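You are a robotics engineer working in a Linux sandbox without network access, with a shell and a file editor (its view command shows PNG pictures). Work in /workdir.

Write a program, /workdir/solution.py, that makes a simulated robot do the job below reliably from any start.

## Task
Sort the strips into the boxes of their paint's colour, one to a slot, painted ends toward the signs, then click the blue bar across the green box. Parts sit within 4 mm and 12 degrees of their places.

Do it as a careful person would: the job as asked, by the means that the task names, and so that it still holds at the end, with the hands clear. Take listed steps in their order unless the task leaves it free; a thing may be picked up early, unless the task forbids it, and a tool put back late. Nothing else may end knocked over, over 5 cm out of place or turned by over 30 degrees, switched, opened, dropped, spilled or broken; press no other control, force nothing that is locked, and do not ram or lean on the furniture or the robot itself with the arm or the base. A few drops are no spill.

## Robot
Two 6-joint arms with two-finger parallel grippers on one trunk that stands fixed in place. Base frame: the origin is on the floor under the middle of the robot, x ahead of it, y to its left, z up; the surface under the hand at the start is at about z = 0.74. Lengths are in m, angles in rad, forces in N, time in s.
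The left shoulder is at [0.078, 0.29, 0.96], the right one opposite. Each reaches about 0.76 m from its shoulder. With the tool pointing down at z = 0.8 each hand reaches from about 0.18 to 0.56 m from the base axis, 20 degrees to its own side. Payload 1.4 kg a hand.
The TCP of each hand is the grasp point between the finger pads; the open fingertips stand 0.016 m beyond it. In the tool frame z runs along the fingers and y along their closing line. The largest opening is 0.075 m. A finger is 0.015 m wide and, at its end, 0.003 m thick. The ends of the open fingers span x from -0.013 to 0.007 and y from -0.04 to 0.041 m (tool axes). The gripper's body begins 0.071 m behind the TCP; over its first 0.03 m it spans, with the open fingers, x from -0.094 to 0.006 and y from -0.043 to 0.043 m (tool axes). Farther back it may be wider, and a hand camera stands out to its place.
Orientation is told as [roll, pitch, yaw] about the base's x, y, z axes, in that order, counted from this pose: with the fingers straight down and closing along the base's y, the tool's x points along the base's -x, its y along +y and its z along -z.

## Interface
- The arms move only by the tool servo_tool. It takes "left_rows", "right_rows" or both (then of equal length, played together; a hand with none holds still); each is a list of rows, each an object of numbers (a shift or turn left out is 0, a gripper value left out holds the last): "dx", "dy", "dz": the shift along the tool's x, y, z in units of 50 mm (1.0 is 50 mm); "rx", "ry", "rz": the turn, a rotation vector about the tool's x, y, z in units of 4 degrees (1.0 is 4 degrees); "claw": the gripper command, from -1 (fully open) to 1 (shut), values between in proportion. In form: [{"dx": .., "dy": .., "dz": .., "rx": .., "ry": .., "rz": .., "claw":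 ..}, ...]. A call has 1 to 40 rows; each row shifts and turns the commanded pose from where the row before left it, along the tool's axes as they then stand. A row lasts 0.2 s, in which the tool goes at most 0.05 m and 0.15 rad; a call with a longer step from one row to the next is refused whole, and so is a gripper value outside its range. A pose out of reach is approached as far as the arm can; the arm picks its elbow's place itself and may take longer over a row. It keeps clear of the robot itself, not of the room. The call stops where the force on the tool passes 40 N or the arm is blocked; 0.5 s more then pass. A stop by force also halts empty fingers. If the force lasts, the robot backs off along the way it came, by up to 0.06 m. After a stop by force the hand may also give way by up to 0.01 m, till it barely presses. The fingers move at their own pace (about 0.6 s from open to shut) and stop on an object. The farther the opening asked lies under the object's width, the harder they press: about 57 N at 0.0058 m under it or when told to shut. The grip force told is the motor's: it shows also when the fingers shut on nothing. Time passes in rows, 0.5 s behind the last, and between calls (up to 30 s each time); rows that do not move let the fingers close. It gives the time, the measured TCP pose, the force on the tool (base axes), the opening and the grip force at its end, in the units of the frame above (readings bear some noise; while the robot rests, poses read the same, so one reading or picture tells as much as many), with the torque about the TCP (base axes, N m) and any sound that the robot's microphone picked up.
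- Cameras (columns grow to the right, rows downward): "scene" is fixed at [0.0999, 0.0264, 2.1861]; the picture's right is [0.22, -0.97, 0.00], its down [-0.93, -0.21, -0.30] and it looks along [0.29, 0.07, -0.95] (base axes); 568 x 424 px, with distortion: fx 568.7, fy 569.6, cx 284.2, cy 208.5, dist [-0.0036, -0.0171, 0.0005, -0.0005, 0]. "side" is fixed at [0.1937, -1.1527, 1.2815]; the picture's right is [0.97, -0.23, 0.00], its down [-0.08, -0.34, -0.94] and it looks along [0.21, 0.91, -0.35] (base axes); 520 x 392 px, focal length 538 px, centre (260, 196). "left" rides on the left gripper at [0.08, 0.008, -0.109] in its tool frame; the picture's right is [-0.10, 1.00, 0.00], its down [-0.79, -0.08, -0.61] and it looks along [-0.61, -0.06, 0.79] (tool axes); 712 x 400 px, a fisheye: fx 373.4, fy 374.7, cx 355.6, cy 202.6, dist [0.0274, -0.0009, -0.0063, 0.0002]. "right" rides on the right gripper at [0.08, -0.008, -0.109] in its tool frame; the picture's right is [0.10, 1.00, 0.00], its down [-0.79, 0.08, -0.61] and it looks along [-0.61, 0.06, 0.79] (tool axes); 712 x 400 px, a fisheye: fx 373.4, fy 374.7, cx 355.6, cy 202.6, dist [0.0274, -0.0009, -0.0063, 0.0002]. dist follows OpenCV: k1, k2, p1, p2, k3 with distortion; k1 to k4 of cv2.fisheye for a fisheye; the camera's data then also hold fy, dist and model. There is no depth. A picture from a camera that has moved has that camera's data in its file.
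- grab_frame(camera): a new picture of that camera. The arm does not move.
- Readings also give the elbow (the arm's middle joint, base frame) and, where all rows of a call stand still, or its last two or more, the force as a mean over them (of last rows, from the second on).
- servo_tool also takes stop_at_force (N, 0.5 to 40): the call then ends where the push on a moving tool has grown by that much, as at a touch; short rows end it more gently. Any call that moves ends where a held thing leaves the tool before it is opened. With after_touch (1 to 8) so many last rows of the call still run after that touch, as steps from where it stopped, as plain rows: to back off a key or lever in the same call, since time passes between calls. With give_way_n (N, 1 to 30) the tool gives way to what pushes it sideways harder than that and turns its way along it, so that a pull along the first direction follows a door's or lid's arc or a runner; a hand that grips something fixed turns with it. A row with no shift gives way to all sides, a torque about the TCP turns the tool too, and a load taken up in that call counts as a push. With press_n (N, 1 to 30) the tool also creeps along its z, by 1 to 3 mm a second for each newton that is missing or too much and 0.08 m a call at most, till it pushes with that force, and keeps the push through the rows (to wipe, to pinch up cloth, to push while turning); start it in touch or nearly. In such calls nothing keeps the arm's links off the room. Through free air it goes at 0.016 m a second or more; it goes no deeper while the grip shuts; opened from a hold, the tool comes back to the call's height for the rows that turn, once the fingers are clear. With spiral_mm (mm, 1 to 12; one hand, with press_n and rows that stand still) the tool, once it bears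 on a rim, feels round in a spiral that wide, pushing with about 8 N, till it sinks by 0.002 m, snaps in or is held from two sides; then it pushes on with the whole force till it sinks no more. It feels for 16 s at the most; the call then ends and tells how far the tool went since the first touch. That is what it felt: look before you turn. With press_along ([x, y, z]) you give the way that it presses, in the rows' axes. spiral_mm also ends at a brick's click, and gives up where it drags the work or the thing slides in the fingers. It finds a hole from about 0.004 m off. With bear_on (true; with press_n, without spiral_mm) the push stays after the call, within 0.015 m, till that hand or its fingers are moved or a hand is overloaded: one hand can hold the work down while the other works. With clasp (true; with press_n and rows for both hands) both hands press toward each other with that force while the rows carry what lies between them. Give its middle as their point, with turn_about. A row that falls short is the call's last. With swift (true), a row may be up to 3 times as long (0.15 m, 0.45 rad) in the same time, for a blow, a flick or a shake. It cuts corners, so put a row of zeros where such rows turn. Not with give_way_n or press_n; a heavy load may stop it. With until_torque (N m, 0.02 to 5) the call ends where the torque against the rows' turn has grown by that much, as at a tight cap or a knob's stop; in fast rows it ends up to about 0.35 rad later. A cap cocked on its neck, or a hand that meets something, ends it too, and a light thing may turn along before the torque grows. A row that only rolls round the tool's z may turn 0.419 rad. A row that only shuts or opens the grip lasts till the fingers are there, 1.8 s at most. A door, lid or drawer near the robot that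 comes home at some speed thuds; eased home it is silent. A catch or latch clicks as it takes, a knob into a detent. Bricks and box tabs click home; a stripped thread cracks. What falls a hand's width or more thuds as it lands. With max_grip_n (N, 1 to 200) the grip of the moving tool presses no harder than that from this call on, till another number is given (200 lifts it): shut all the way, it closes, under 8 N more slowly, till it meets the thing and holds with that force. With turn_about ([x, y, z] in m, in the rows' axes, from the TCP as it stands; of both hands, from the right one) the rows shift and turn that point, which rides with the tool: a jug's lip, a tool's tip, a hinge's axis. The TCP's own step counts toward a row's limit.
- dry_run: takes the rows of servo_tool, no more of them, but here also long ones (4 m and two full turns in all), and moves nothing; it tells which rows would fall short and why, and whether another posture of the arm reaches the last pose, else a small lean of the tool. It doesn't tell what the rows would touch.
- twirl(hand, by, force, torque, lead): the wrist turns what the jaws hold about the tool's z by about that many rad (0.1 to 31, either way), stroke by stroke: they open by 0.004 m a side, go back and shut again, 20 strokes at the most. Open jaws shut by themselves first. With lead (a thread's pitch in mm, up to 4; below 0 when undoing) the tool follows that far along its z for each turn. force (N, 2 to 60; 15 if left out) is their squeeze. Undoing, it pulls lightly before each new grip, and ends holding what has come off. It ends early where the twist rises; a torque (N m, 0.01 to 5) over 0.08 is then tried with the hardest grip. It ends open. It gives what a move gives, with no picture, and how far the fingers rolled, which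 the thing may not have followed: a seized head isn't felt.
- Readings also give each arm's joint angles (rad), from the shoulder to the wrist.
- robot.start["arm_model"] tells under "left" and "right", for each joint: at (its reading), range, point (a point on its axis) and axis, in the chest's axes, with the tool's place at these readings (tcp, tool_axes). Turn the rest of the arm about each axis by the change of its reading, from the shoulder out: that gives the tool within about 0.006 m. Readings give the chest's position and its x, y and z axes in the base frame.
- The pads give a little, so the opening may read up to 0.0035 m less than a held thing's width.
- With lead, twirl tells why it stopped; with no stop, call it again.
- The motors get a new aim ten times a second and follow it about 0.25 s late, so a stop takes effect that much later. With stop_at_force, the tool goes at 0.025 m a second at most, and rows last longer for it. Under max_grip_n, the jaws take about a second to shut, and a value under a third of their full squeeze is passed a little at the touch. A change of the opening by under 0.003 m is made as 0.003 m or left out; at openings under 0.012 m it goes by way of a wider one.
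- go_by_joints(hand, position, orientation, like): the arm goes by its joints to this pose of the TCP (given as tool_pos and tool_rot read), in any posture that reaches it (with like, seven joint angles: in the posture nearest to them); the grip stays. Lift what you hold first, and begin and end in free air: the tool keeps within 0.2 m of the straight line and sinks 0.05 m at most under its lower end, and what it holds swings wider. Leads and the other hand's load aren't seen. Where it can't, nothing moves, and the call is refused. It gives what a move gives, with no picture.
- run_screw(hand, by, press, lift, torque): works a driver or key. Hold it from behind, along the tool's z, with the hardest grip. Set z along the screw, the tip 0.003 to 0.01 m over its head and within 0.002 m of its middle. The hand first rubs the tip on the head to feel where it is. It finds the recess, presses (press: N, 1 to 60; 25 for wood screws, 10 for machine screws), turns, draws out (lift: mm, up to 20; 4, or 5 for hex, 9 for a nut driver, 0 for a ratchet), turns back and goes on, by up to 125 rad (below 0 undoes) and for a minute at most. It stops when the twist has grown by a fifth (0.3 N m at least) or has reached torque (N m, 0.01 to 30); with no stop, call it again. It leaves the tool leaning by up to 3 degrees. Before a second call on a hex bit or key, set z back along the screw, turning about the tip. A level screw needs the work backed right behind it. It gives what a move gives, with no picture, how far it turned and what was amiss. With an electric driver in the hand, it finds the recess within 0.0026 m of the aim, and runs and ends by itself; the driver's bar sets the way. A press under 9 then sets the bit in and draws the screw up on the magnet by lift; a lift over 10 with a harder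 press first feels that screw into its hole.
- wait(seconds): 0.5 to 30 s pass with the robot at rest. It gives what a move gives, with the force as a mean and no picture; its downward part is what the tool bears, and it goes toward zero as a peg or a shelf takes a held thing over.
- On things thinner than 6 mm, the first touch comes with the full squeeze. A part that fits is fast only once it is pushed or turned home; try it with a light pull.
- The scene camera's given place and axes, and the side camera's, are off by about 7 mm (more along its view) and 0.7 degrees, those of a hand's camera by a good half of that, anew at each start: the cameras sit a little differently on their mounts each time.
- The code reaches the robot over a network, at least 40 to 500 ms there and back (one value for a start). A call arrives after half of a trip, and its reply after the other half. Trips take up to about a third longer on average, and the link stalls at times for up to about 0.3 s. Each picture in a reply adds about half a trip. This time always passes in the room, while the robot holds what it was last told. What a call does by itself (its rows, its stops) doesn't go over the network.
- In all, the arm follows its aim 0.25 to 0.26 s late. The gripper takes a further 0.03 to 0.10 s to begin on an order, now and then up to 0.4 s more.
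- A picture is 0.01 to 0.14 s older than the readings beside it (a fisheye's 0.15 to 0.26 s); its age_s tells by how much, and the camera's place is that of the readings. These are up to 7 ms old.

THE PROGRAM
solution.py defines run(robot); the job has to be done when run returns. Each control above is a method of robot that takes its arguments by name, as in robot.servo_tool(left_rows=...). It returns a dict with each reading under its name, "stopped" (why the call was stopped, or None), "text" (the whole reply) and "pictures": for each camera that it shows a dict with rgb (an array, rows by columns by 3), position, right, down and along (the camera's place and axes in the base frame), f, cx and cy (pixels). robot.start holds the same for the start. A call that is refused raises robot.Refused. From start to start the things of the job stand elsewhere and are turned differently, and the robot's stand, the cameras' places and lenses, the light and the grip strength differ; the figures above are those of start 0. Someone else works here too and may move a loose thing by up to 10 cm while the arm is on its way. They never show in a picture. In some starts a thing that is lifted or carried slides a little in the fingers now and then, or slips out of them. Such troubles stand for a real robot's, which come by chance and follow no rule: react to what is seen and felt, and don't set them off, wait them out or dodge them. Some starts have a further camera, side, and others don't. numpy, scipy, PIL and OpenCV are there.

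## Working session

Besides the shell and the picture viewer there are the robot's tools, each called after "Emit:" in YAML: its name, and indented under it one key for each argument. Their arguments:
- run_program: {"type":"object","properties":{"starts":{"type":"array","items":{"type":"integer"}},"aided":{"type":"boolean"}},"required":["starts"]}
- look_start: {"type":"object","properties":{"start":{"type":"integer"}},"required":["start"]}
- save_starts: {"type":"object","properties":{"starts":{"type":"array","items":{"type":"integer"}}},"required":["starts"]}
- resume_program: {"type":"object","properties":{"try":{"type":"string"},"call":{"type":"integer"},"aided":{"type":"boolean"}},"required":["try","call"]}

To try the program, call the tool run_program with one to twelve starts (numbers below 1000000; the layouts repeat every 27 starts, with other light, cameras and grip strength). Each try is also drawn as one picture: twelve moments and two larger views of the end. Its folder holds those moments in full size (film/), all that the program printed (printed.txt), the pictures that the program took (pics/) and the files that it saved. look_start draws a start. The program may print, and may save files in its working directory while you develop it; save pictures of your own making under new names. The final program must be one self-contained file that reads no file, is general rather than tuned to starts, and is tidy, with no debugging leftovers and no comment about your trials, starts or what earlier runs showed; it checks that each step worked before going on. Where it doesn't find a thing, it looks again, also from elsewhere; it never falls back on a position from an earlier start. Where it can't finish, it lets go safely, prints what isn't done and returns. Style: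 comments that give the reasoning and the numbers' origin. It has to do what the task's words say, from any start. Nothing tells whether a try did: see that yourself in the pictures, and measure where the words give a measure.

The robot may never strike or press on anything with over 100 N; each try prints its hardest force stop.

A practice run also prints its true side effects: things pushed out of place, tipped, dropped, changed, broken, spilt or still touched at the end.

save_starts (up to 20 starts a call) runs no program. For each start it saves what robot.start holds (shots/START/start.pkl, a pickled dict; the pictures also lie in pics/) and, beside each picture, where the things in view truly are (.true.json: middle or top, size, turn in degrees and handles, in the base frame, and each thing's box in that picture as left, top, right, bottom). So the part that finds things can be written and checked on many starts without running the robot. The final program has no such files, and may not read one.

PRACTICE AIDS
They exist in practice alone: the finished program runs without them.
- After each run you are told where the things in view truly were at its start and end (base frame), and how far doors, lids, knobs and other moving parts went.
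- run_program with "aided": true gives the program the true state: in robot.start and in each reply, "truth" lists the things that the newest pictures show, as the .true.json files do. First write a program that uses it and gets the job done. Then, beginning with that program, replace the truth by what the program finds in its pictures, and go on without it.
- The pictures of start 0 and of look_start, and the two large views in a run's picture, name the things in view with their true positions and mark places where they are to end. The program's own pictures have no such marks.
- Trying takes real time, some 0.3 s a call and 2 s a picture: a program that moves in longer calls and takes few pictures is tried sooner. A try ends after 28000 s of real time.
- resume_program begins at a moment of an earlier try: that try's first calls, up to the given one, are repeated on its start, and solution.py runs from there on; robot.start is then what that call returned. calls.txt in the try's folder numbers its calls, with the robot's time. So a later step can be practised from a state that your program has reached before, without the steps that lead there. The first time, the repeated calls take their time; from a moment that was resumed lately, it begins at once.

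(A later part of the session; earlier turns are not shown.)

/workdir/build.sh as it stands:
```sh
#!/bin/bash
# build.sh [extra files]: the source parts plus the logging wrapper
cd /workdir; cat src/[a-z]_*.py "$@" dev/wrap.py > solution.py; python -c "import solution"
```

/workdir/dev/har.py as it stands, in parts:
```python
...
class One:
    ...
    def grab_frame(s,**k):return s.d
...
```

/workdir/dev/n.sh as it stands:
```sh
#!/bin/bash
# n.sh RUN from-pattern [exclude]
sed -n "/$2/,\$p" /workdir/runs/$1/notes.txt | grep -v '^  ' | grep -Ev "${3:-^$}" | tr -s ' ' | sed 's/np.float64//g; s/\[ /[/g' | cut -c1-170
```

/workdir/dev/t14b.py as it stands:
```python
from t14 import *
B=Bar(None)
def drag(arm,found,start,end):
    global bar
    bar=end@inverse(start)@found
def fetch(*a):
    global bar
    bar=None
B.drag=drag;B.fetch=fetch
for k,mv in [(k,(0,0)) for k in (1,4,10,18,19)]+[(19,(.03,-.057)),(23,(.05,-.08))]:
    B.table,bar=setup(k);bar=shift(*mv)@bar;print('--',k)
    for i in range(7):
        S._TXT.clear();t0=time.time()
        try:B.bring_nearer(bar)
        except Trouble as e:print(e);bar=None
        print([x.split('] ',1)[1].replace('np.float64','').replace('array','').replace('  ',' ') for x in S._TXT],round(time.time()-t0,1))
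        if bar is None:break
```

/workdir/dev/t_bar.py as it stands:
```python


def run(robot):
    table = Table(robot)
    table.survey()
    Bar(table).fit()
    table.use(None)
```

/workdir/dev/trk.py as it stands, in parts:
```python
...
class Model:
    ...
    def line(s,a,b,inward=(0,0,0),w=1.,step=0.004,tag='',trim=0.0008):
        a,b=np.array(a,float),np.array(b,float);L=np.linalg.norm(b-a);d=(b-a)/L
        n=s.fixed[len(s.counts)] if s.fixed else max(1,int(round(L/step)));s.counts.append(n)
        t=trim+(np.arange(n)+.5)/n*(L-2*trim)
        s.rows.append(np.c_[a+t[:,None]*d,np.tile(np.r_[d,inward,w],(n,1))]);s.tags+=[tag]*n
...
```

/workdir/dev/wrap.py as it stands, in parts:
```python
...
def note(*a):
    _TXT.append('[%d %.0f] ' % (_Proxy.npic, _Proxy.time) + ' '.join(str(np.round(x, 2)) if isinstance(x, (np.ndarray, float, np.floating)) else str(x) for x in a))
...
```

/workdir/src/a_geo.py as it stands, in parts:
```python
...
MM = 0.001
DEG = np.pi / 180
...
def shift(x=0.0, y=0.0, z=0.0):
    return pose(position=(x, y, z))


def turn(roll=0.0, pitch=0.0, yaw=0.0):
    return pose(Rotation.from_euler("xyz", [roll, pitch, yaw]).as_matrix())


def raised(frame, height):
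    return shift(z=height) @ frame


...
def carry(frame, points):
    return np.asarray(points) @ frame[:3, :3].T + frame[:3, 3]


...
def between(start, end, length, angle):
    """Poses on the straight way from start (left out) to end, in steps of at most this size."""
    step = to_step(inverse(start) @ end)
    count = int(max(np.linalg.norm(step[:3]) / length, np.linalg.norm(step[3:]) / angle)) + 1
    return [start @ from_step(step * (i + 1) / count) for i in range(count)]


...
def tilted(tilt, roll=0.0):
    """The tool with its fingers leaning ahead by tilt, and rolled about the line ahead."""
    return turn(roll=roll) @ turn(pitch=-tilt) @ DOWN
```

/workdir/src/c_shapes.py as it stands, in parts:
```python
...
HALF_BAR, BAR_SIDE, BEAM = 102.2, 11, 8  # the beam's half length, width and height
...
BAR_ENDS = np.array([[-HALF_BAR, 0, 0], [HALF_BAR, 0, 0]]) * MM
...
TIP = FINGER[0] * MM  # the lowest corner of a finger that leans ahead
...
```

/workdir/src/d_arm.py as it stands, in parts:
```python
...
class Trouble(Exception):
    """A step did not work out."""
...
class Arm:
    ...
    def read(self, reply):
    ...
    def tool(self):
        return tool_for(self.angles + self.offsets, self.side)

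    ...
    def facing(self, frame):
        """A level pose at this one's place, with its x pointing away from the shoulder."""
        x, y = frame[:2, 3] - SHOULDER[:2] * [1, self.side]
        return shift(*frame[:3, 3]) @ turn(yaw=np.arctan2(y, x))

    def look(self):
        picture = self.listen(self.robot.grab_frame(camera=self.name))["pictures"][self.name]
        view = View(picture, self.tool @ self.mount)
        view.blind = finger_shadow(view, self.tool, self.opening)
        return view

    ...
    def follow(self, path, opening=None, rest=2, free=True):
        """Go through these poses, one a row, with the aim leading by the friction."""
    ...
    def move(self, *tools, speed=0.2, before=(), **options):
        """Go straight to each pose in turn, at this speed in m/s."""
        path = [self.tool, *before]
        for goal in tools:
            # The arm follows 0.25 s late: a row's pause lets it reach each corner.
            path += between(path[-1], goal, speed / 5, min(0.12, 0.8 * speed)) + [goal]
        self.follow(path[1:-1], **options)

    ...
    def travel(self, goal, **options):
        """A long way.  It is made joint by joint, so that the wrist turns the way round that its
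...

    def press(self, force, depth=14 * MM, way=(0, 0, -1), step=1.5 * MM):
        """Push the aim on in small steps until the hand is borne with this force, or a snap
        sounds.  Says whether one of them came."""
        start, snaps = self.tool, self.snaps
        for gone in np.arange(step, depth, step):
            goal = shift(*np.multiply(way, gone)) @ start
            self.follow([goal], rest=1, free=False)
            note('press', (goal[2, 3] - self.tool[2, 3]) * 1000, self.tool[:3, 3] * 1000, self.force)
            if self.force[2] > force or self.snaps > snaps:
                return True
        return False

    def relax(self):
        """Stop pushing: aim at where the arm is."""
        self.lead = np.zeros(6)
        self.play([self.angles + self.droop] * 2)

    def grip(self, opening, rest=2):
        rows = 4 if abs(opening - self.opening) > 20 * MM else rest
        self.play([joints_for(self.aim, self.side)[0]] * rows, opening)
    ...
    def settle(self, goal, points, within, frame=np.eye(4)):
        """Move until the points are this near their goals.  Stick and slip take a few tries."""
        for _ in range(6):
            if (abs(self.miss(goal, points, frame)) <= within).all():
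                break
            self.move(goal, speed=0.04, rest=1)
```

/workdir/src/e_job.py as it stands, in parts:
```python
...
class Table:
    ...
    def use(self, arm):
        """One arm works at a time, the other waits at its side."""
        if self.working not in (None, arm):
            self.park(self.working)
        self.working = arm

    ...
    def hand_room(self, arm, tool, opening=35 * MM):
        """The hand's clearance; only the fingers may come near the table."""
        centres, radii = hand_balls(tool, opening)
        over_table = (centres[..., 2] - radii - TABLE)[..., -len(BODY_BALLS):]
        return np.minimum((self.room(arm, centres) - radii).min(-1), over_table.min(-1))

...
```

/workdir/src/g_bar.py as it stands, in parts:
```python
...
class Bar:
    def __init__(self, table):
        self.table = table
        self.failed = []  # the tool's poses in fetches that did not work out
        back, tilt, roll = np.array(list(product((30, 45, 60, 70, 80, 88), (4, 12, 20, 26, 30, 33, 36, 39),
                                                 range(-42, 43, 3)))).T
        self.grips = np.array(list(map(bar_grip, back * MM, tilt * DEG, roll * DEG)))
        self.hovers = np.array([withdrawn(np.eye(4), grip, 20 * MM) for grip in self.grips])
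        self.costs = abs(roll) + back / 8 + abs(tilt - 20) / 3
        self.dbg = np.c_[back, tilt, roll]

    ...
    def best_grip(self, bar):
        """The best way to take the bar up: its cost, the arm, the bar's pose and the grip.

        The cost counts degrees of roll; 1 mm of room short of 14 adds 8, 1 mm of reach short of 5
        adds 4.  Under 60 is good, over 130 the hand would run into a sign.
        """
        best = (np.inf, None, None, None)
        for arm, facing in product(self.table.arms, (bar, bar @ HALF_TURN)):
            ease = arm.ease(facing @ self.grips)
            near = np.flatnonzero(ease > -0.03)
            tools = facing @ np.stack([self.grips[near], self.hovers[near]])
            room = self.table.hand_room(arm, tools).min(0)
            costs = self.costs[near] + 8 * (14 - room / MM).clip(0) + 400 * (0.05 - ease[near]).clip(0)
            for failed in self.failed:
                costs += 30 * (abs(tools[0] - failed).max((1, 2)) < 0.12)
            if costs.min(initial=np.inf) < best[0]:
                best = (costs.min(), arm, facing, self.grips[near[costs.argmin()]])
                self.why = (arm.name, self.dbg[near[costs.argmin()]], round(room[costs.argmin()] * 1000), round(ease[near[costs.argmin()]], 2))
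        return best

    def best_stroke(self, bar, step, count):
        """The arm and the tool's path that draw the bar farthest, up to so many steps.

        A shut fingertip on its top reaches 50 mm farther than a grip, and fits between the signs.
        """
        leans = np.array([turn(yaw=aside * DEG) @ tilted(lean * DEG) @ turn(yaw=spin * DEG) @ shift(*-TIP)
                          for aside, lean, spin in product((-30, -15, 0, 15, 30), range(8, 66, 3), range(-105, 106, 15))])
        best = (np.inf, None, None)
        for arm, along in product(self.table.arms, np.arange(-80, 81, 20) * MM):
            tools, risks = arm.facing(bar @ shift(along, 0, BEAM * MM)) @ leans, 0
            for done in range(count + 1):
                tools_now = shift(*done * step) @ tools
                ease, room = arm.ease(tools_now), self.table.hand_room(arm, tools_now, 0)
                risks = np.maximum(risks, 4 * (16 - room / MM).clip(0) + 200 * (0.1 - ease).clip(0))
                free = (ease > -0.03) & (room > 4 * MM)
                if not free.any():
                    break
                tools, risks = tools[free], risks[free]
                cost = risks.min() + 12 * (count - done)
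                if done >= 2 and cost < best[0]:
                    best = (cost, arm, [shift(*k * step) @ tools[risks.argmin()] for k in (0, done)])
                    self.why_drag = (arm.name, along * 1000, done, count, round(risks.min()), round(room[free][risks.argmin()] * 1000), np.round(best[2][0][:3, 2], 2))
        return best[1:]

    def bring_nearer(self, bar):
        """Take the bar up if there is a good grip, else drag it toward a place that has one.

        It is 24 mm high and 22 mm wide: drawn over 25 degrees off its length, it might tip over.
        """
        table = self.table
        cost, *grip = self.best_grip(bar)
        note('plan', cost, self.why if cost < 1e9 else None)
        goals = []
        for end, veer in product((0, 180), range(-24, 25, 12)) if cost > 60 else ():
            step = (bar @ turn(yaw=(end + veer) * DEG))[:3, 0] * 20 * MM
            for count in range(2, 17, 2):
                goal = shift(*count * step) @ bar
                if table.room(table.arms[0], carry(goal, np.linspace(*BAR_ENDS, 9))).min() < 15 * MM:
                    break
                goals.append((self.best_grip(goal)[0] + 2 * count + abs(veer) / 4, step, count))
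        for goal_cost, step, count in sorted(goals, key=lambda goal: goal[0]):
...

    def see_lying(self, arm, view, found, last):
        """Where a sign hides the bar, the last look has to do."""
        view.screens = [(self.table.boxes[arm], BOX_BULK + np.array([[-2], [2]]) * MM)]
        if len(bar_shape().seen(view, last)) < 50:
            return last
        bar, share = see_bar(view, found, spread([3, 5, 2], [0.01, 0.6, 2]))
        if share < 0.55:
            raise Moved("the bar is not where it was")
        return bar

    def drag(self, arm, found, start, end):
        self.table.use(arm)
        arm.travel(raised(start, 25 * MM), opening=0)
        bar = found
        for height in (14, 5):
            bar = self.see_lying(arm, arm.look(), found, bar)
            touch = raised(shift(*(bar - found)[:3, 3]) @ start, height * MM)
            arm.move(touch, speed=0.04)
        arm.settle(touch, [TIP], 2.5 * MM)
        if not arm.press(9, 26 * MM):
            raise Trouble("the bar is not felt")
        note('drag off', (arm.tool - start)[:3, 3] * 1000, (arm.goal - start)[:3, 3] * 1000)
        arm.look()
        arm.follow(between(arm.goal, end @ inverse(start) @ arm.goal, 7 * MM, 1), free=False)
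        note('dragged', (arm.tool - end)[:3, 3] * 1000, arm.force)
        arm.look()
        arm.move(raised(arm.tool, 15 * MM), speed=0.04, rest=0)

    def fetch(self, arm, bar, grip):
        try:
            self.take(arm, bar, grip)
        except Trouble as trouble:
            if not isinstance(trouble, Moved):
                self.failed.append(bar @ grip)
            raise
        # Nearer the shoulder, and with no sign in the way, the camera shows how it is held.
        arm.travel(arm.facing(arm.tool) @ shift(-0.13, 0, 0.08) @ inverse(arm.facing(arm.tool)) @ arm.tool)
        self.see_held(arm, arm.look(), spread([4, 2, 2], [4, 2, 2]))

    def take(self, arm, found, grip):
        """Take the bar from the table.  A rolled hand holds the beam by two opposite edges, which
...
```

```bash
cd /workdir; python - <<'E'
p='src/d_arm.py';s=open(p).read()
a=s.index('    def press');b=s.index('    def relax')
s=s[:a]+'''    def press(self, force, depth=14 * MM, way=(0, 0, -1), step=1.5 * MM):
        """Push the aim on in small steps until the hand is borne with this force, or a snap
        sounds.  Says whether one of them came."""
        self.goal, start, snaps, way = self.tool, self.tool, self.snaps, np.array(way)
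        for _ in range(int(depth / step)):
            self.follow([shift(*step * way + self.against_skid(start, way)) @ self.goal], rest=1, free=False)
            note('press', (self.goal - self.tool)[:3, 3] * 1000, self.tool[:3, 3] * 1000, self.force)
            if self.force[2] > force or self.snaps > snaps:
                return True
        return False

    def against_skid(self, start, way):
        """The wrist is soft, so a leaning fingertip skids as it bears down.  This shift of the aim
        brings it back to within 1.5 mm of its line."""
        skid = carry(self.tool, TIP) - carry(start, TIP)
        skid -= way * (skid @ way)
        return 0.7 * (skid.clip(-1.5 * MM, 1.5 * MM) - skid)

'''+s[b:]
open(p,'w').write(s)

p='src/g_bar.py';s=open(p).read()
a=s.index('    def drag(');b=s.index('    def fetch')
s=s[:a]+'''    def drag(self, arm, found, start, step, count):
        self.table.use(arm)
        arm.travel(raised(start, 25 * MM), opening=0)
        bar = found
        for height in (14, 5):
            bar = self.see_lying(arm, arm.look(), found, bar)
            touch = raised(shift(*(bar - found)[:3, 3]) @ start, height * MM)
            arm.move(touch, speed=0.04)
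        arm.settle(touch, [TIP], 2 * MM)
        arm.press(7, 28 * MM, step=2 * MM)
        note('drag off', (arm.tool - start)[:3, 3] * 1000, (arm.goal - start)[:3, 3] * 1000)
        arm.look()
        for _ in range(count):
            # It follows as long as the finger bears on it with about 3 N.
            steer = arm.against_skid(touch, step / np.linalg.norm(step))
            steer[2] = np.clip((arm.force[2] - 6) / 3, -1.5, 1) * MM
            arm.follow(between(arm.goal, shift(*step + steer) @ arm.goal, 7 * MM, 1), rest=1, free=False)
            note('dragged', (arm.tool - start)[:3, 3] * 1000, (arm.goal - arm.tool)[:3, 3] * 1000, arm.force)
            if arm.tool[2, 3] < start[2, 3] - 8 * MM:  # it has slipped off
                break
        arm.look()
        arm.move(raised(arm.tool, 15 * MM), speed=0.04, rest=0)

'''+s[b:]
a=s.index('    def best_stroke');b=s.index('    def see_lying')
s=s[:a]+'''    def best_stroke(self, bar, step, count):
        """The best way to draw the bar by up to so many steps: its cost, the arm, the tool's first
        pose and the number of steps.

        A shut fingertip on its top reaches 50 mm farther than a grip, and fits between the signs.
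        """
        leans = np.array([turn(yaw=aside * DEG) @ tilted(lean * DEG) @ turn(yaw=spin * DEG) @ shift(*-TIP)
                          for aside, lean, spin in product((-30, -15, 0, 15, 30), range(8, 66, 3), range(-105, 106, 15))])
        best = (np.inf, None, None, 0)
        for arm, along in product(self.table.arms, np.arange(-80, 81, 20) * MM):
            tools = arm.facing(bar @ shift(along, 0, BEAM * MM)) @ leans
            risks = np.zeros(len(tools))
            for done in range(count + 1):
                moved = shift(*done * step) @ tools
                ease, room = arm.ease(moved), self.table.hand_room(arm, moved, 0)
                risks = np.maximum(risks, 5 * (14 - room / MM).clip(0) + 200 * (0.05 - ease).clip(0))
                free = (ease > -0.03) & (room > 4 * MM)
                if not free.any():
                    break
                tools, risks = tools[free], risks[free]
                costs = risks + self.setbacks(tools) + 15 * np.log(count / max(done, 1))
                if done >= 2 and costs.min() < best[0]:
                    best = (costs.min(), arm, tools[costs.argmin()], done)
                    self.why_drag = (arm.name, along * 1000, done, count, round(risks[costs.argmin()]), np.round(best[2][:3, 2], 2), np.round(best[2][:3, 0], 2))
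        return best

    def setbacks(self, tools):
        """An added cost for each try from a like pose that left the bar where it was."""
        return sum(30 * (abs(tools - failed).max((1, 2)) < 0.15) for failed in self.failed)

    def bring_nearer(self, bar):
        """Take the bar up if there is a good grip, else drag it toward a place that has one.

        It is 24 mm high and 22 mm wide: drawn over 25 degrees off its length, it might tip over.
        """
        table = self.table
        if self.tried is not None and np.linalg.norm((self.tried[0] - bar)[:2, 3]) < 12 * MM:
            self.failed.append(self.tried[1])
        cost, *fetch = self.best_grip(bar)
        note('plan', cost, self.why if cost < 1e9 else None)
        goals = []
        for end, veer in product((0, 180), range(-24, 25, 12)) if cost > 60 else ():
            step = (bar @ turn(yaw=(end + veer) * DEG))[:3, 0] * 20 * MM
            for count in range(2, 17, 2):
                goal = shift(*count * step) @ bar
                if table.room(table.arms[0], carry(goal, np.linspace(*BAR_ENDS, 9))).min() < 15 * MM:
                    break
                goals.append((self.best_grip(goal)[0] + 2 * count + abs(veer) / 4, step, count))
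        best = (cost - 10 if cost < 130 else np.inf, None)
        for goal_cost, step, count in sorted(goals, key=lambda goal: goal[0])[:8]:
            if goal_cost < min(best[0], 130):
                stroke_cost, arm, start, count = self.best_stroke(bar, step, count)
                if goal_cost + stroke_cost < best[0]:
                    best = (goal_cost + stroke_cost, arm, start, step, count)
                    why = (goal_cost, stroke_cost, np.round(step * 1000), self.why_drag)
        if best[1] is not None:
            note('drag plan', *why)
            self.tried = (bar, best[2])
            self.drag(bar, *best[1:])
        elif cost < 130:
            self.tried = (bar, fetch[1] @ fetch[2])
            self.fetch(*fetch)
        else:
            raise Trouble("the bar lies out of reach")

'''+s[b:]
s=s.replace("def drag(self, arm, found, start, step, count)","def drag(self, found, arm, start, step, count)")
s=s.replace('''            for failed in self.failed:
                costs += 30 * (abs(tools[0] - failed).max((1, 2)) < 0.12)
''','''            costs += self.setbacks(tools[0])
''')
s=s.replace('''        try:
            self.take(arm, bar, grip)
        except Trouble as trouble:
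            if not isinstance(trouble, Moved):
                self.failed.append(bar @ grip)
            raise
''','''        self.take(arm, bar, grip)
''')
s=s.replace('''        self.failed = []  # the tool's poses in fetches that did not work out
''','''        self.tried = None  # the poses of bar and tool in the last try to bring it nearer
        self.failed = []  # the tool's poses in the tries that did not work out
''')
open(p,'w').write(s)
E
./build.sh dev/t_bar.py; cd dev; sed -i 's/def drag(arm,found,start,end):/def drag(found,arm,start,step,count):/; s/bar=end@inverse(start)@found/bar=shift(*step*count)@found/; s/B.table,bar=setup(k);/B.tried=None;B.table,bar=setup(k);/' t14b.py; python t14b.py
```

```text
-- 1
["plan 101.21 ('left', ([ 70, 26, -42]), 8, (0.04))"] 0.2
-- 4
["plan 105.33 ('left', ([80, 33, 12]), 5, (0.04))", "drag plan 34.08 0.0 [ 1. 20. 0.] ('left', (-80.0), 2, 2, 0, ([ 0.53, -0.6 , -0.6 ]), ([-0.83, -0.52, -0.21]))"] 3.5
["plan 27.08 ('left', ([70, 30, 15]), 14, (0.09))"] 0.0
-- 10
["plan 212.44 ('right', ([ 60, 20, -36]), -7, (0.05))", "drag plan 58.0 69.3 [ 0. -20.  0.] ('right', (-40.0), 2, 8, 49, ([ 0.72, -0.12, -0.68]), ([-0.36, 0.77, -0.52]))"] 10.3
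["plan 208.24 ('right', ([ 30, 20, -36]), -7, (0.08))", "drag plan 53.08 51.46 [ 0. -20.  0.] ('right', (-80.0), 8, 8, 51, ([ 0.64, 0.16, -0.75]), ([-0.77, 0.07, -0.63]))"] 10.4
["plan 37.08 ('right', ([ 30, 30, -30]), 15, (0.11))"] 0.0
-- 18
["plan 62.37 ('left', ([ 88, 30, -36]), 12, (0.05))"] 0.1
-- 19
["plan 180.2 ('left', ([30, 12, 33]), -3, (0.05))", "drag plan 29.96 1.83 [-3. 20. 0.] ('left', (80.0), 6, 6, 2, ([ 0.44, -0.48, -0.75]), ([-0.88, -0.08, -0.46]))"] 5.8
["plan 17.96 ('left', ([45, 30, 9]), 17, (0.08))"] 0.1
-- 19
["plan 67.69 ('right', ([ 88, 36, -36]), 13, (0.03))", "drag plan 40.5 3.58 [-3. 20. 0.] ('left', (80.0), 7, 8, 2, ([ 0.52, -0.65, -0.56]), ([-0.85, -0.49, -0.21]))"] 5.3
["plan 27.0 ('left', ([80, 26, 15]), 14, (0.08))"] 0.0
-- 23
['plan inf None', "drag plan 73.07 78.56 [-4. 20. 0.] ('left', (80.0), 2, 12, 52, ([ 0.87, -0.17, -0.47]), ([-0.19, -0.98, -0. ]))"] 8.3
['plan inf None', "drag plan 66.08 14.89 [-8. 18. 0.] ('left', (80.0), 6, 6, 15, ([ 0.79, 0.09, -0.6 ]), ([ 0.12, -0.99, -0. ]))"] 8.6
["plan 48.08 ('left', ([ 30,  4, -39]), 15, (0.05))"] 0.0
```

Emit:
run_program:
  starts: [10,1]

```text
start 10: the program ran to its end; ended at 587 s after 329 calls; force stops 1, the hardest at 40 N; side effects: none; picture: runs/019_start10/film.png
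truly, at the start (base frame, m): yellow-tipped strip middle [0.528, 0.414, 0.766], turned -79.0 degrees; green-tipped strip middle [0.532, 0.392, 0.766], turned -79.0 degrees; green-tipped strip middle [0.537, 0.371, 0.766], turned 101.0 degrees; yellow-tipped strip middle [0.541, 0.349, 0.766], turned -79.0 degrees; green-tipped strip middle [0.545, 0.327, 0.766], turned -79.0 degrees; yellow-tipped strip middle [0.549, 0.306, 0.766], turned 101.0 degrees; yellow-tipped strip middle [0.553, 0.284, 0.766], turned -79.0 degrees; green-tipped strip middle [0.557, 0.263, 0.766], turned -79.0 degrees; green-tipped strip middle [0.45, -0.247, 0.766], turned -104.0 degrees; red-tipped strip middle [0.445, -0.269, 0.766], turned 76.0 degrees; green-tipped strip middle [0.439, -0.29, 0.766], turned -104.0 degrees; green-tipped strip middle [0.434, -0.311, 0.766], turned -104.0 degrees; red-tipped strip middle [0.429, -0.333, 0.766], turned -104.0 degrees; red-tipped strip middle [0.424, -0.354, 0.766], turned -104.0 degrees; green-tipped strip middle [0.419, -0.375, 0.766], turned 76.0 degrees; red-tipped strip middle [0.414, -0.397, 0.766], turned -104.0 degrees
truly, at the end (base frame, m): yellow-tipped strip middle [0.528, 0.414, 0.766], turned -79.0 degrees; green-tipped strip middle [0.532, 0.392, 0.766], turned -79.0 degrees; green-tipped strip middle [0.537, 0.371, 0.766], turned 101.0 degrees; yellow-tipped strip middle [0.541, 0.349, 0.766], turned -79.0 degrees; green-tipped strip middle [0.545, 0.327, 0.766], turned -79.0 degrees; yellow-tipped strip middle [0.549, 0.306, 0.766], turned 101.0 degrees; yellow-tipped strip middle [0.553, 0.284, 0.766], turned -79.0 degrees; green-tipped strip middle [0.557, 0.263, 0.766], turned -79.0 degrees; green-tipped strip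 middle [0.45, -0.247, 0.766], turned -104.0 degrees; red-tipped strip middle [0.445, -0.269, 0.766], turned 76.0 degrees; green-tipped strip middle [0.439, -0.29, 0.766], turned -104.0 degrees; green-tipped strip middle [0.434, -0.311, 0.766], turned -104.0 degrees; red-tipped strip middle [0.429, -0.333, 0.766], turned -104.0 degrees; red-tipped strip middle [0.424, -0.354, 0.766], turned -104.0 degrees; green-tipped strip middle [0.419, -0.375, 0.766], turned 76.0 degrees; red-tipped strip middle [0.414, -0.397, 0.766], turned -104.0 degrees
Traceback (most recent call last):
  File "solution.py", line 1638, in run
    _run(_Proxy(robot))
    ~~~~^^^^^^^^^^^^^^^
  File "solution.py", line 1594, in run
    Bar(table).fit()
    ~~~~~~~~~~~~~~^^
  File "solution.py", line 1331, in fit
    raise Trouble("the bar does not get into its place")
<run_path>.Trouble: the bar does not get into its place

start 1: the program ran to its end; ended at 430 s after 229 calls; force stops 0; side effects: none; picture: runs/019_start1/film.png
truly, at the start (base frame, m): yellow-tipped strip middle [0.458, 0.58, 0.766], turned -66.0 degrees; green-tipped strip middle [0.467, 0.56, 0.766], turned -66.0 degrees; green-tipped strip middle [0.476, 0.539, 0.766], turned 114.0 degrees; yellow-tipped strip middle [0.485, 0.519, 0.766], turned -66.0 degrees; green-tipped strip middle [0.494, 0.499, 0.766], turned -66.0 degrees; yellow-tipped strip middle [0.503, 0.479, 0.766], turned 114.0 degrees; yellow-tipped strip middle [0.512, 0.459, 0.766], turned -66.0 degrees; green-tipped strip middle [0.521, 0.439, 0.766], turned -66.0 degrees; green-tipped strip middle [0.547, -0.145, 0.766], turned -81.0 degrees; red-tipped strip middle [0.55, -0.167, 0.766], turned 99.0 degrees; green-tipped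 strip middle [0.554, -0.188, 0.766], turned -81.0 degrees; green-tipped strip middle [0.557, -0.21, 0.766], turned -81.0 degrees; red-tipped strip middle [0.561, -0.232, 0.766], turned -81.0 degrees; red-tipped strip middle [0.565, -0.253, 0.766], turned -81.0 degrees; green-tipped strip middle [0.568, -0.275, 0.766], turned 99.0 degrees; red-tipped strip middle [0.572, -0.297, 0.766], turned -81.0 degrees
truly, at the end (base frame, m): yellow-tipped strip middle [0.458, 0.58, 0.766], turned -66.0 degrees; green-tipped strip middle [0.467, 0.56, 0.766], turned -66.0 degrees; green-tipped strip middle [0.476, 0.539, 0.766], turned 114.0 degrees; yellow-tipped strip middle [0.485, 0.519, 0.766], turned -66.0 degrees; green-tipped strip middle [0.494, 0.499, 0.766], turned -66.0 degrees; yellow-tipped strip middle [0.503, 0.479, 0.766], turned 114.0 degrees; yellow-tipped strip middle [0.512, 0.459, 0.766], turned -66.0 degrees; green-tipped strip middle [0.521, 0.439, 0.766], turned -66.0 degrees; green-tipped strip middle [0.547, -0.145, 0.766], turned -81.0 degrees; red-tipped strip middle [0.55, -0.167, 0.766], turned 99.0 degrees; green-tipped strip middle [0.554, -0.188, 0.766], turned -81.0 degrees; green-tipped strip middle [0.557, -0.21, 0.766], turned -81.0 degrees; red-tipped strip middle [0.561, -0.232, 0.766], turned -81.0 degrees; red-tipped strip middle [0.565, -0.253, 0.766], turned -81.0 degrees; green-tipped strip middle [0.568, -0.275, 0.766], turned 99.0 degrees; red-tipped strip middle [0.572, -0.297, 0.766], turned -81.0 degrees
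```

```bash
cd /workdir; dev/n.sh 019_start10 'place plan' '\] (boxes|flat|press|TEXT|scene|spot|at|off)' | head -70; echo; dev/n.sh 019_start1 'place plan' '\] (boxes|flat|press|TEXT|scene|spot|bar|at|off)' | head -40
```

```text
[16 72] place plan right 40 36 0 0.18
[17 77] bar 0.79 0.84 [-1.11 2.33 -0.01 0. 0. 5.74] [696.67 -20.11 755.99]
[17 77] plan 197.34 ('right', array([80, 20, -33]), -5, (0.05))
[17 77] drag plan 58.35 48.7 [0. -20. 0.] ('right', (-80.0), 10, 10, 49, array([0.66, 0.21, -0.72]), array([-0.74, 0.04, -0.67]))
[19 106] drag off [2.01 1.56 -1.46] [-13.13 -3.06 -20.19]
[20 108] dragged [0.74 -19.48 -1.78] [-14.99 -3.58 -17.62] [5.7 1.8 3.4]
[20 109] dragged [1.81 -34.42 -1.11] [-16.11 -8.64 -19.15] [7.8 4.2 1.9]
[20 111] dragged [2.09 -55.09 -1.86] [-17.27 -7.97 -19.76] [2.7 2.1 2.4]
[20 112] dragged [1.94 -74.35 -1.54] [-18.16 -8.7 -21.29] [7.3 2.6 2. ]
[20 113] dragged [1.77 -91.63 -2.18] [-18.92 -11.42 -21.98] [7. 3.3 3. ]
[20 115] dragged [1.06 -114.77 -2.81] [-18.93 -8.29 -22.35] [2.3 3.5 3.6]
[20 116] dragged [0.38 -134.8 -4.86] [-18.39 -8.26 -21.1 ] [4.5 2.3 4.5]
[20 118] dragged [-15.08 -161.57 -21.47] [-2.82 -1.49 -4.99] [1. -0.1 0. ]
[22 124] bar 0.81 0.82 [0.56 1.94 -0.01 0. 0. -3.71] [700.04 -18.51 755.99]
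[22 124] plan 173.07 ('right', array([70, 30, -33]), -2, (0.05))
[22 124] drag plan 60.6 44.8 [1. -20. 0.] ('right', (-80.0), 12, 12, 45, array([0.66, 0.21, -0.72]), array([-0.74, 0.29, -0.6 ]))
[23 139] bar 0.74 0.62 [-0.35 -3.51 1.25 -0.01 1.58 -70.52] [703.56 -18.75 757.24]
[24 140] bar 0.77 0.81 [4.85 2.87 -1.24 0. 2.71 -21.54] [697.02 -13.75 754.75]
[24 156] drag off [0.78 7.54 -2.78] [-14.79 3.07 -20.83]
[25 158] dragged [-3.39 -3.6 -0.62] [-13.36 -13.32 -19.81] [6.7 5.1 3. ]
[25 159] dragged [-4. -5.08 2. ] [-12.12 -31.83 -23.42] [6.8 14.2 -0.1]
[25 161] dragged [-6.5 -8.16 5.95] [-9. -48.74 -28.87] [5. 21.1 0.4]
[25 162] dragged [-8.88 -10.95 8.51] [-5.04 -65.94 -32.94] [1.9 28.2 2.3]
[25 164] STOP stopped in row 4 (right hand): the force on the tool passed its limit at 40 N (the readings are from after the stop); the commanded pose is now the measured
[25 164] TROUBLE Trouble('the right arm was stopped')
[26 170] bar 0.86 0.82 [-1.08 -0. -0.01 0. 0. 1.41] [702.04 -17.08 755.99]
[26 170] plan 178.35 ('right', array([88, 20, -36]), -2, (0.1))
[26 170] drag plan 64.33 62.82 [1. -20. 0.] ('right', (-60.0), 2, 8, 42, array([0.72, -0.14, -0.68]), array([-0.34, 0.79, -0.52]))
[28 200] drag off [0.89 -0.55 -0.61] [-10.79 -0.21 -13.35]
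[29 201] dragged [1.98 -13.81 0.43] [-12.12 -6.39 -13.31] [4.4 2.4 2.2]
[29 203] dragged [3.52 -33.29 -0.08] [-13.49 -6.89 -14.07] [4.3 1.4 2.8]
[31 210] bar 0.95 0.8 [-1.21 -0.03 -0.01 0. 0. 0.48] [702.07 -17.2 755.99]
[31 210] plan 178.88 ('right', array([88, 20, -36]), -2, (0.1))
[31 210] drag plan 64.33 65.28 [1. -20. 0.] ('right', (-60.0), 2, 8, 44, array([0.61, 0.04, -0.79]), array([-0.27, 0.95, -0.16]))
[32 226] bar 0.62 0.6 [0.53 -8.35 1.97 -0. -5.36 -56.24] [710.4 -16.38 757.97]
[33 228] bar 0.29 0.34 [-0.12 -0.84 -2.66 0.01 -7.93 -52.66] [702.91 -17.29 753.33]
[33 228] TROUBLE Moved('the bar is not where it was')
[34 235] bar 0.96 0.8 [-1.38 -0.06 -0.01 0. 0. 0.99] [702.11 -17.38 755.99]
[34 235] plan 178.1 ('right', array([88, 20, -36]), -2, (0.1))
[34 235] drag plan 62.75 69.67 [1. -20. 0.] ('right', (-80.0), 12, 12, 40, array([0.66, 0.21, -0.72]), array([-0.74, 0.29, -0.6 ]))
[35 250] bar 0.84 0.9 [-0.05 -2.97 3.03 -0. -3.97 -2.32] [705.08 -17.32 759.03]
[36 252] bar 0.85 0.91 [2.9 -2.89 3.09 -0. -8.78 19.13] [704.9 -14.38 759.09]
[36 267] drag off [3.74 8.33 -6.79] [-6.46 2.84 -18.07]
[37 269] dragged [5.14 -7.73 -5.28] [-11.21 -9.42 -11.82] [8.6 3.6 3.4]
[37 270] dragged [5.82 -27.05 -6.78] [-12.05 -10.09 -11.19] [7.8 4. 2.9]
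[37 272] dragged [7.53 -46.18 -7.41] [-13.94 -10.94 -11.59] [5.2 3.5 1.9]
[37 273] dragged [8.18 -65.85 -7.97] [-15.56 -11.26 -12.4 ] [8.6 4.8 1.1]
[37 274] dragged [9.31 -85.72 -9.22] [-17.7 -11.38 -12.64] [7.4 4.6 4.6]
[39 281] bar 0.86 0.88 [-0.1 1.21 -0. 0. 0. -6.73] [712.8 -13.22 756. ]
[39 281] plan 180.93 ('right', array([80, 26, -39]), -2, (0.05))
[39 281] drag plan 57.75 76.61 [-2. -20. 0.] ('right', (-40.0), 2, 12, 50, array([0.76, 0.07, -0.64]), array([-0.52, 0.66, -0.54]))
[41 312] drag off [3.41 -0.21 1.27] [-7.7 1.12 -11.75]
[42 314] dragged [-9. -15.31 -4.04] [-2.85 -3.44 -7.35] [-1.7 -0.3 1.2]
[42 315] dragged [-10.48 -35.66 -12.26] [0.2 -2.97 -0.62] [3.8 2.4 -0.4]
[44 322] bar 0.77 0.86 [-0.62 -0.08 -0.01 0. 0. 1.78] [714.14 -13.6 755.99]
[44 322] plan 186.02 ('right', array([60, 36, -39]), 0, (0.0))
[44 322] drag plan 57.75 106.81 [-2. -20. 0.] ('right', (-40.0), 2, 12, 50, array([0.76, 0.07, -0.64]), array([-0.52, 0.66, -0.54]))
[46 353] drag off [3.77 0.71 2.57] [-13.23 1.37 -18.3 ]
[47 355] dragged [-5.86 -11.16 -0.14] [-11.95 -7.36 -17.15] [4.4 2.5 3.6]
[47 356] dragged [-13.47 -30.3 -9.78] [-4.91 -8.13 -8.31] [5.6 2.5 0.9]
[49 363] bar 0.83 0.8 [0.83 0.03 -0. 0. -0. -9.7 ] [704.8 -21.19 756. ]
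[49 363] plan 183.17 ('right', array([45, 33, -42]), -2, (0.09))
[49 363] drag plan 63.75 68.83 [-0. -20. -0.] ('right', (-60.0), 2, 12, 42, array([0.68, -0.14, -0.72]), array([-0.18, 0.92, -0.35]))
[50 379] bar 0.67 0.73 [0.19 -3.35 -0.06 0. -1.78 -1.11] [708.04 -20.34 755.93]
[51 381] bar 0.33 0.47 [-0.39 -2.75 0.94 -0. -22.22 -181.58] [707.57 -21.02 756.94]
[51 381] TROUBLE Moved('the bar is not where it was')
[52 389] bar 0.85 0.8 [0.69 -0.03 -0. 0. 0. -10.24] [704.88 -21.32 756. ]
[52 389] plan 183.48 ('right', array([45, 33, -42]), -2, (0.09))
[52 389] drag plan 63.75 79.16 [-0. -20. 0.] ('right', (-40.0), 2, 12, 52, array([0.69, 0.06, -0.72]), array([-0.44, 0.83, -0.35]))
[54 423] drag off [-0.91 0.14 -16.87] [-4.95 0.11 -21.4 ]

[16 82] place plan left 40 22 0 0.18
[17 87] plan 101.14 ('left', array([70, 26, -42]), 9, (0.03))
[17 87] drag plan 75.64 15.5 [-18. -9. 0.] ('left', (20.0), 2, 2, 16, array([0.87, -0.12, -0.47]), array([-0.11, 0.89, -0.44]))
[19 122] drag off [0.61 7.76 -2.3 ] [-8.96 5.87 -22.02]
[20 125] dragged [-16.09 -0. -0.74] [-10.54 -3.48 -20.92] [4.2 -0.3 1.6]
[20 126] dragged [-32.07 -9.88 -1.13] [-12.24 -3.51 -21.98] [5. 0.6 1.5]
[22 135] plan 94.22 ('left', array([30, 30, -42]), 8, (0.11))
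[22 135] drag plan 62.75 1.48 [9. 18. -0.] ('left', (20.0), 2, 2, 1, array([0.87, -0.13, -0.47]), array([-0.1 , 0.89, -0.44]))
[24 166] drag off [2.04 8.03 -0.83] [-9.27 6.44 -21.28]
[25 168] dragged [9.71 22.61 -0.96] [-10.32 1.85 -20.52] [-4.9 -1.7 5.5]
[25 170] dragged [18.62 41.12 -0.95] [-10.92 1.37 -20.7 ] [-2.9 -1.2 5. ]
[27 179] plan 51.5 ('left', array([60, 26, -42]), 18, (0.05))
[31 204] shut 26.4 58.0
[32 212] free place [341.58 -150.96] -60.0 0.54
[32 236] stands [2.09 -3.82 3.46 -45.33 -30.97 -3.42] [-1.7 2. 0.2]
[37 265] shut 21.3 26.9
[41 300] lies [3.43 1.44 4.15 3.39 -1.21 0.94]
[41 300] TROUBLE Trouble('the bar does not lie in its notches')
[42 306] plan 110.96 ('left', array([30, 20, 0]), 1, (0.17))
[44 319] shut 21.5 28.3
[45 327] free place [340.93 28.65] -90.0 0.9
[45 342] stands [3.68 1.68 0.36 1.84 -13.85 0.42] [-1.6 0.6 -1.3]
[48 365] shut 21.5 27.4
[52 399] lies [-0.12 -0.24 0.66 -0.12 -0.37 1.75]
[52 421] SOUND heard snap
[53 424] lies [-0.15 -0.12 -0.09 -0.15 -0.07 0.39]
```

```bash
cd /workdir; ls runs/019_start10/film; grep -n '' runs/019_start10/calls.txt | sed -n '55,75p' | cut -c1-100; cat dev/t27.py | head -30
```

```text
00_0s.png
01_31s.png
02_58s.png
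03_98s.png
04_139s.png
05_195s.png
06_235s.png
07_312s.png
08_389s.png
09_486s.png
10_519s.png
11_587s.png
55:55 109.3 s servo_tool
56:56 110.7 s servo_tool
57:57 112.0 s servo_tool
58:58 113.4 s servo_tool
59:59 114.7 s servo_tool
60:60 116.1 s servo_tool
61:61 117.5 s servo_tool
62:62 117.5 s grab_frame
63:63 118.5 s servo_tool
64:64 119.5 s servo_tool
65:65 124.0 s servo_tool
66:66 124.1 s grab_frame
67:67 139.1 s servo_tool
68:68 139.1 s grab_frame
69:69 140.4 s servo_tool
70:70 140.4 s grab_frame
71:71 142.0 s servo_tool
72:72 143.0 s servo_tool
73:73 143.9 s servo_tool
74:74 145.0 s servo_tool
75:75 145.9 s servo_tool
import sys;sys.path+=['/workdir','/workdir/dev']
from har import *
from ov import data,draw,sheet
ims=[]
for run,idx in (('015_start10',[18,20,21,26,28,29,30,31,34,35]),('015_start19',[18,21,23,25,26,29,30,31,34,36])):
    P,F=data(run);n=len(boxes_shape().rows)
    B=[f for f in F if f['rows']==n and f['pic']==17][0]['guess'];print(run,np.round(B[:3,3]*1000,1),heading(B)/DEG)
    for k,a,look,ns,d in pictures(run):
        if k>max(idx):break
        if k in idx:
            v=look();v.hide_blue();b,sh=fit(v,boxes_shape(),B,spread(6,1))
            out=[]
            for bb in (B,b):
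                balls=carry(a.tool,HAND[:,:3]);r=clearance(bb,BOX_BULK,balls)-HAND[:,3];i=np.argmin(r)
                out.append(f'room {r[i]*1000:5.1f} ball {np.round(HAND[i,:3]*1000)}')
            # sign corners in the tool frame
            pts=np.array([(x,y+s*t,z) for y,_ in BOXES.values() for s in(-1,1) for t in np.arange(0,43,6) for x,z in((92,60),)])*MM
            q=carry(inverse(a.tool)@b,pts)*1000;j=np.argsort(np.linalg.norm((q-[-30,0,-60])*[.5,1,.7],axis=1))[:1]
            print(k,f'{sh:.2f}',np.round(to_step(inverse(B)@b)[:3]*1000),*out,'F',a.force,np.round(q[j]))
```

```bash
cd /workdir; cat > solution.py <<'E'
import pickle, cv2
def run(robot):
    out=[]
    def g(c):
        r=robot.grab_frame(camera=c); out.append(r); cv2.imwrite(f'g{len(out)}_{c}.png', r['pictures'][c]['rgb'][...,::-1])
    g('side'); g('scene')
    for p,o in (([0.50,0.10,0.87],[0,-0.7,-1.2]),([0.56,0.06,0.85],[0,-0.7,-1.45])):
        robot.go_by_joints(hand='left',position=p,orientation=o); robot.wait(seconds=0.6); g('left')
    pickle.dump(out,open('out.pkl','wb'))
E
```

```text
(no output)
```

Emit:
resume_program:
  try: "019_start10"
  call: 53

```text
start 10: the program ran to its end; ended at 112 s after 8 calls; force stops 0; side effects: keeper bar is still touched; picture: runs/020_start10/film.png
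truly, at the start (base frame, m): yellow-tipped strip middle [0.528, 0.414, 0.766], turned -79.0 degrees; green-tipped strip middle [0.532, 0.392, 0.766], turned -79.0 degrees; green-tipped strip middle [0.537, 0.371, 0.766], turned 101.0 degrees; yellow-tipped strip middle [0.541, 0.349, 0.766], turned -79.0 degrees; green-tipped strip middle [0.545, 0.327, 0.766], turned -79.0 degrees; yellow-tipped strip middle [0.549, 0.306, 0.766], turned 101.0 degrees; yellow-tipped strip middle [0.553, 0.284, 0.766], turned -79.0 degrees; green-tipped strip middle [0.557, 0.263, 0.766], turned -79.0 degrees; green-tipped strip middle [0.45, -0.247, 0.766], turned -104.0 degrees; red-tipped strip middle [0.445, -0.269, 0.766], turned 76.0 degrees; green-tipped strip middle [0.439, -0.29, 0.766], turned -104.0 degrees; green-tipped strip middle [0.434, -0.311, 0.766], turned -104.0 degrees; red-tipped strip middle [0.429, -0.333, 0.766], turned -104.0 degrees; red-tipped strip middle [0.424, -0.354, 0.766], turned -104.0 degrees; green-tipped strip middle [0.419, -0.375, 0.766], turned 76.0 degrees; red-tipped strip middle [0.414, -0.397, 0.766], turned -104.0 degrees
truly, at the end (base frame, m): yellow-tipped strip middle [0.528, 0.414, 0.766], turned -79.0 degrees; green-tipped strip middle [0.532, 0.392, 0.766], turned -79.0 degrees; green-tipped strip middle [0.537, 0.371, 0.766], turned 101.0 degrees; yellow-tipped strip middle [0.541, 0.349, 0.766], turned -79.0 degrees; green-tipped strip middle [0.545, 0.327, 0.766], turned -79.0 degrees; yellow-tipped strip middle [0.549, 0.306, 0.766], turned 101.0 degrees; yellow-tipped strip middle [0.553, 0.284, 0.766], turned -79.0 degrees; green-tipped strip middle [0.557, 0.263, 0.766], turned -79.0 degrees; green-tipped strip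 middle [0.45, -0.247, 0.766], turned -104.0 degrees; red-tipped strip middle [0.445, -0.269, 0.766], turned 76.0 degrees; green-tipped strip middle [0.439, -0.29, 0.766], turned -104.0 degrees; green-tipped strip middle [0.434, -0.311, 0.766], turned -104.0 degrees; red-tipped strip middle [0.429, -0.333, 0.766], turned -104.0 degrees; red-tipped strip middle [0.424, -0.354, 0.766], turned -104.0 degrees; green-tipped strip middle [0.419, -0.375, 0.766], turned 76.0 degrees; red-tipped strip middle [0.414, -0.397, 0.766], turned -104.0 degrees
```

```bash
cd /workdir; ls runs/020_start10; python - <<'E'
import cv2,numpy as np
R='runs/020_start10/'
g=lambda im:(255*(im/255.)**.6).astype(np.uint8)
a=cv2.resize(cv2.imread(R+'g1_side.png')[130:280,220:400],None,fx=4,fy=4,interpolation=cv2.INTER_CUBIC)[:,:712]
b=cv2.imread(R+'g3_left.png');c=cv2.imread(R+'g4_left.png')
r=np.zeros((800,712,3),np.uint8);r[:600]=a
cv2.imwrite('v/a.png',g(np.hstack([r,np.vstack([b[::-1,::-1],c[::-1,::-1]])])))
E
```

```text
calls.txt
film
film.png
g1_side.png
g2_scene.png
g3_left.png
g4_left.png
out.pkl
pics
printed.txt
solution.py
```

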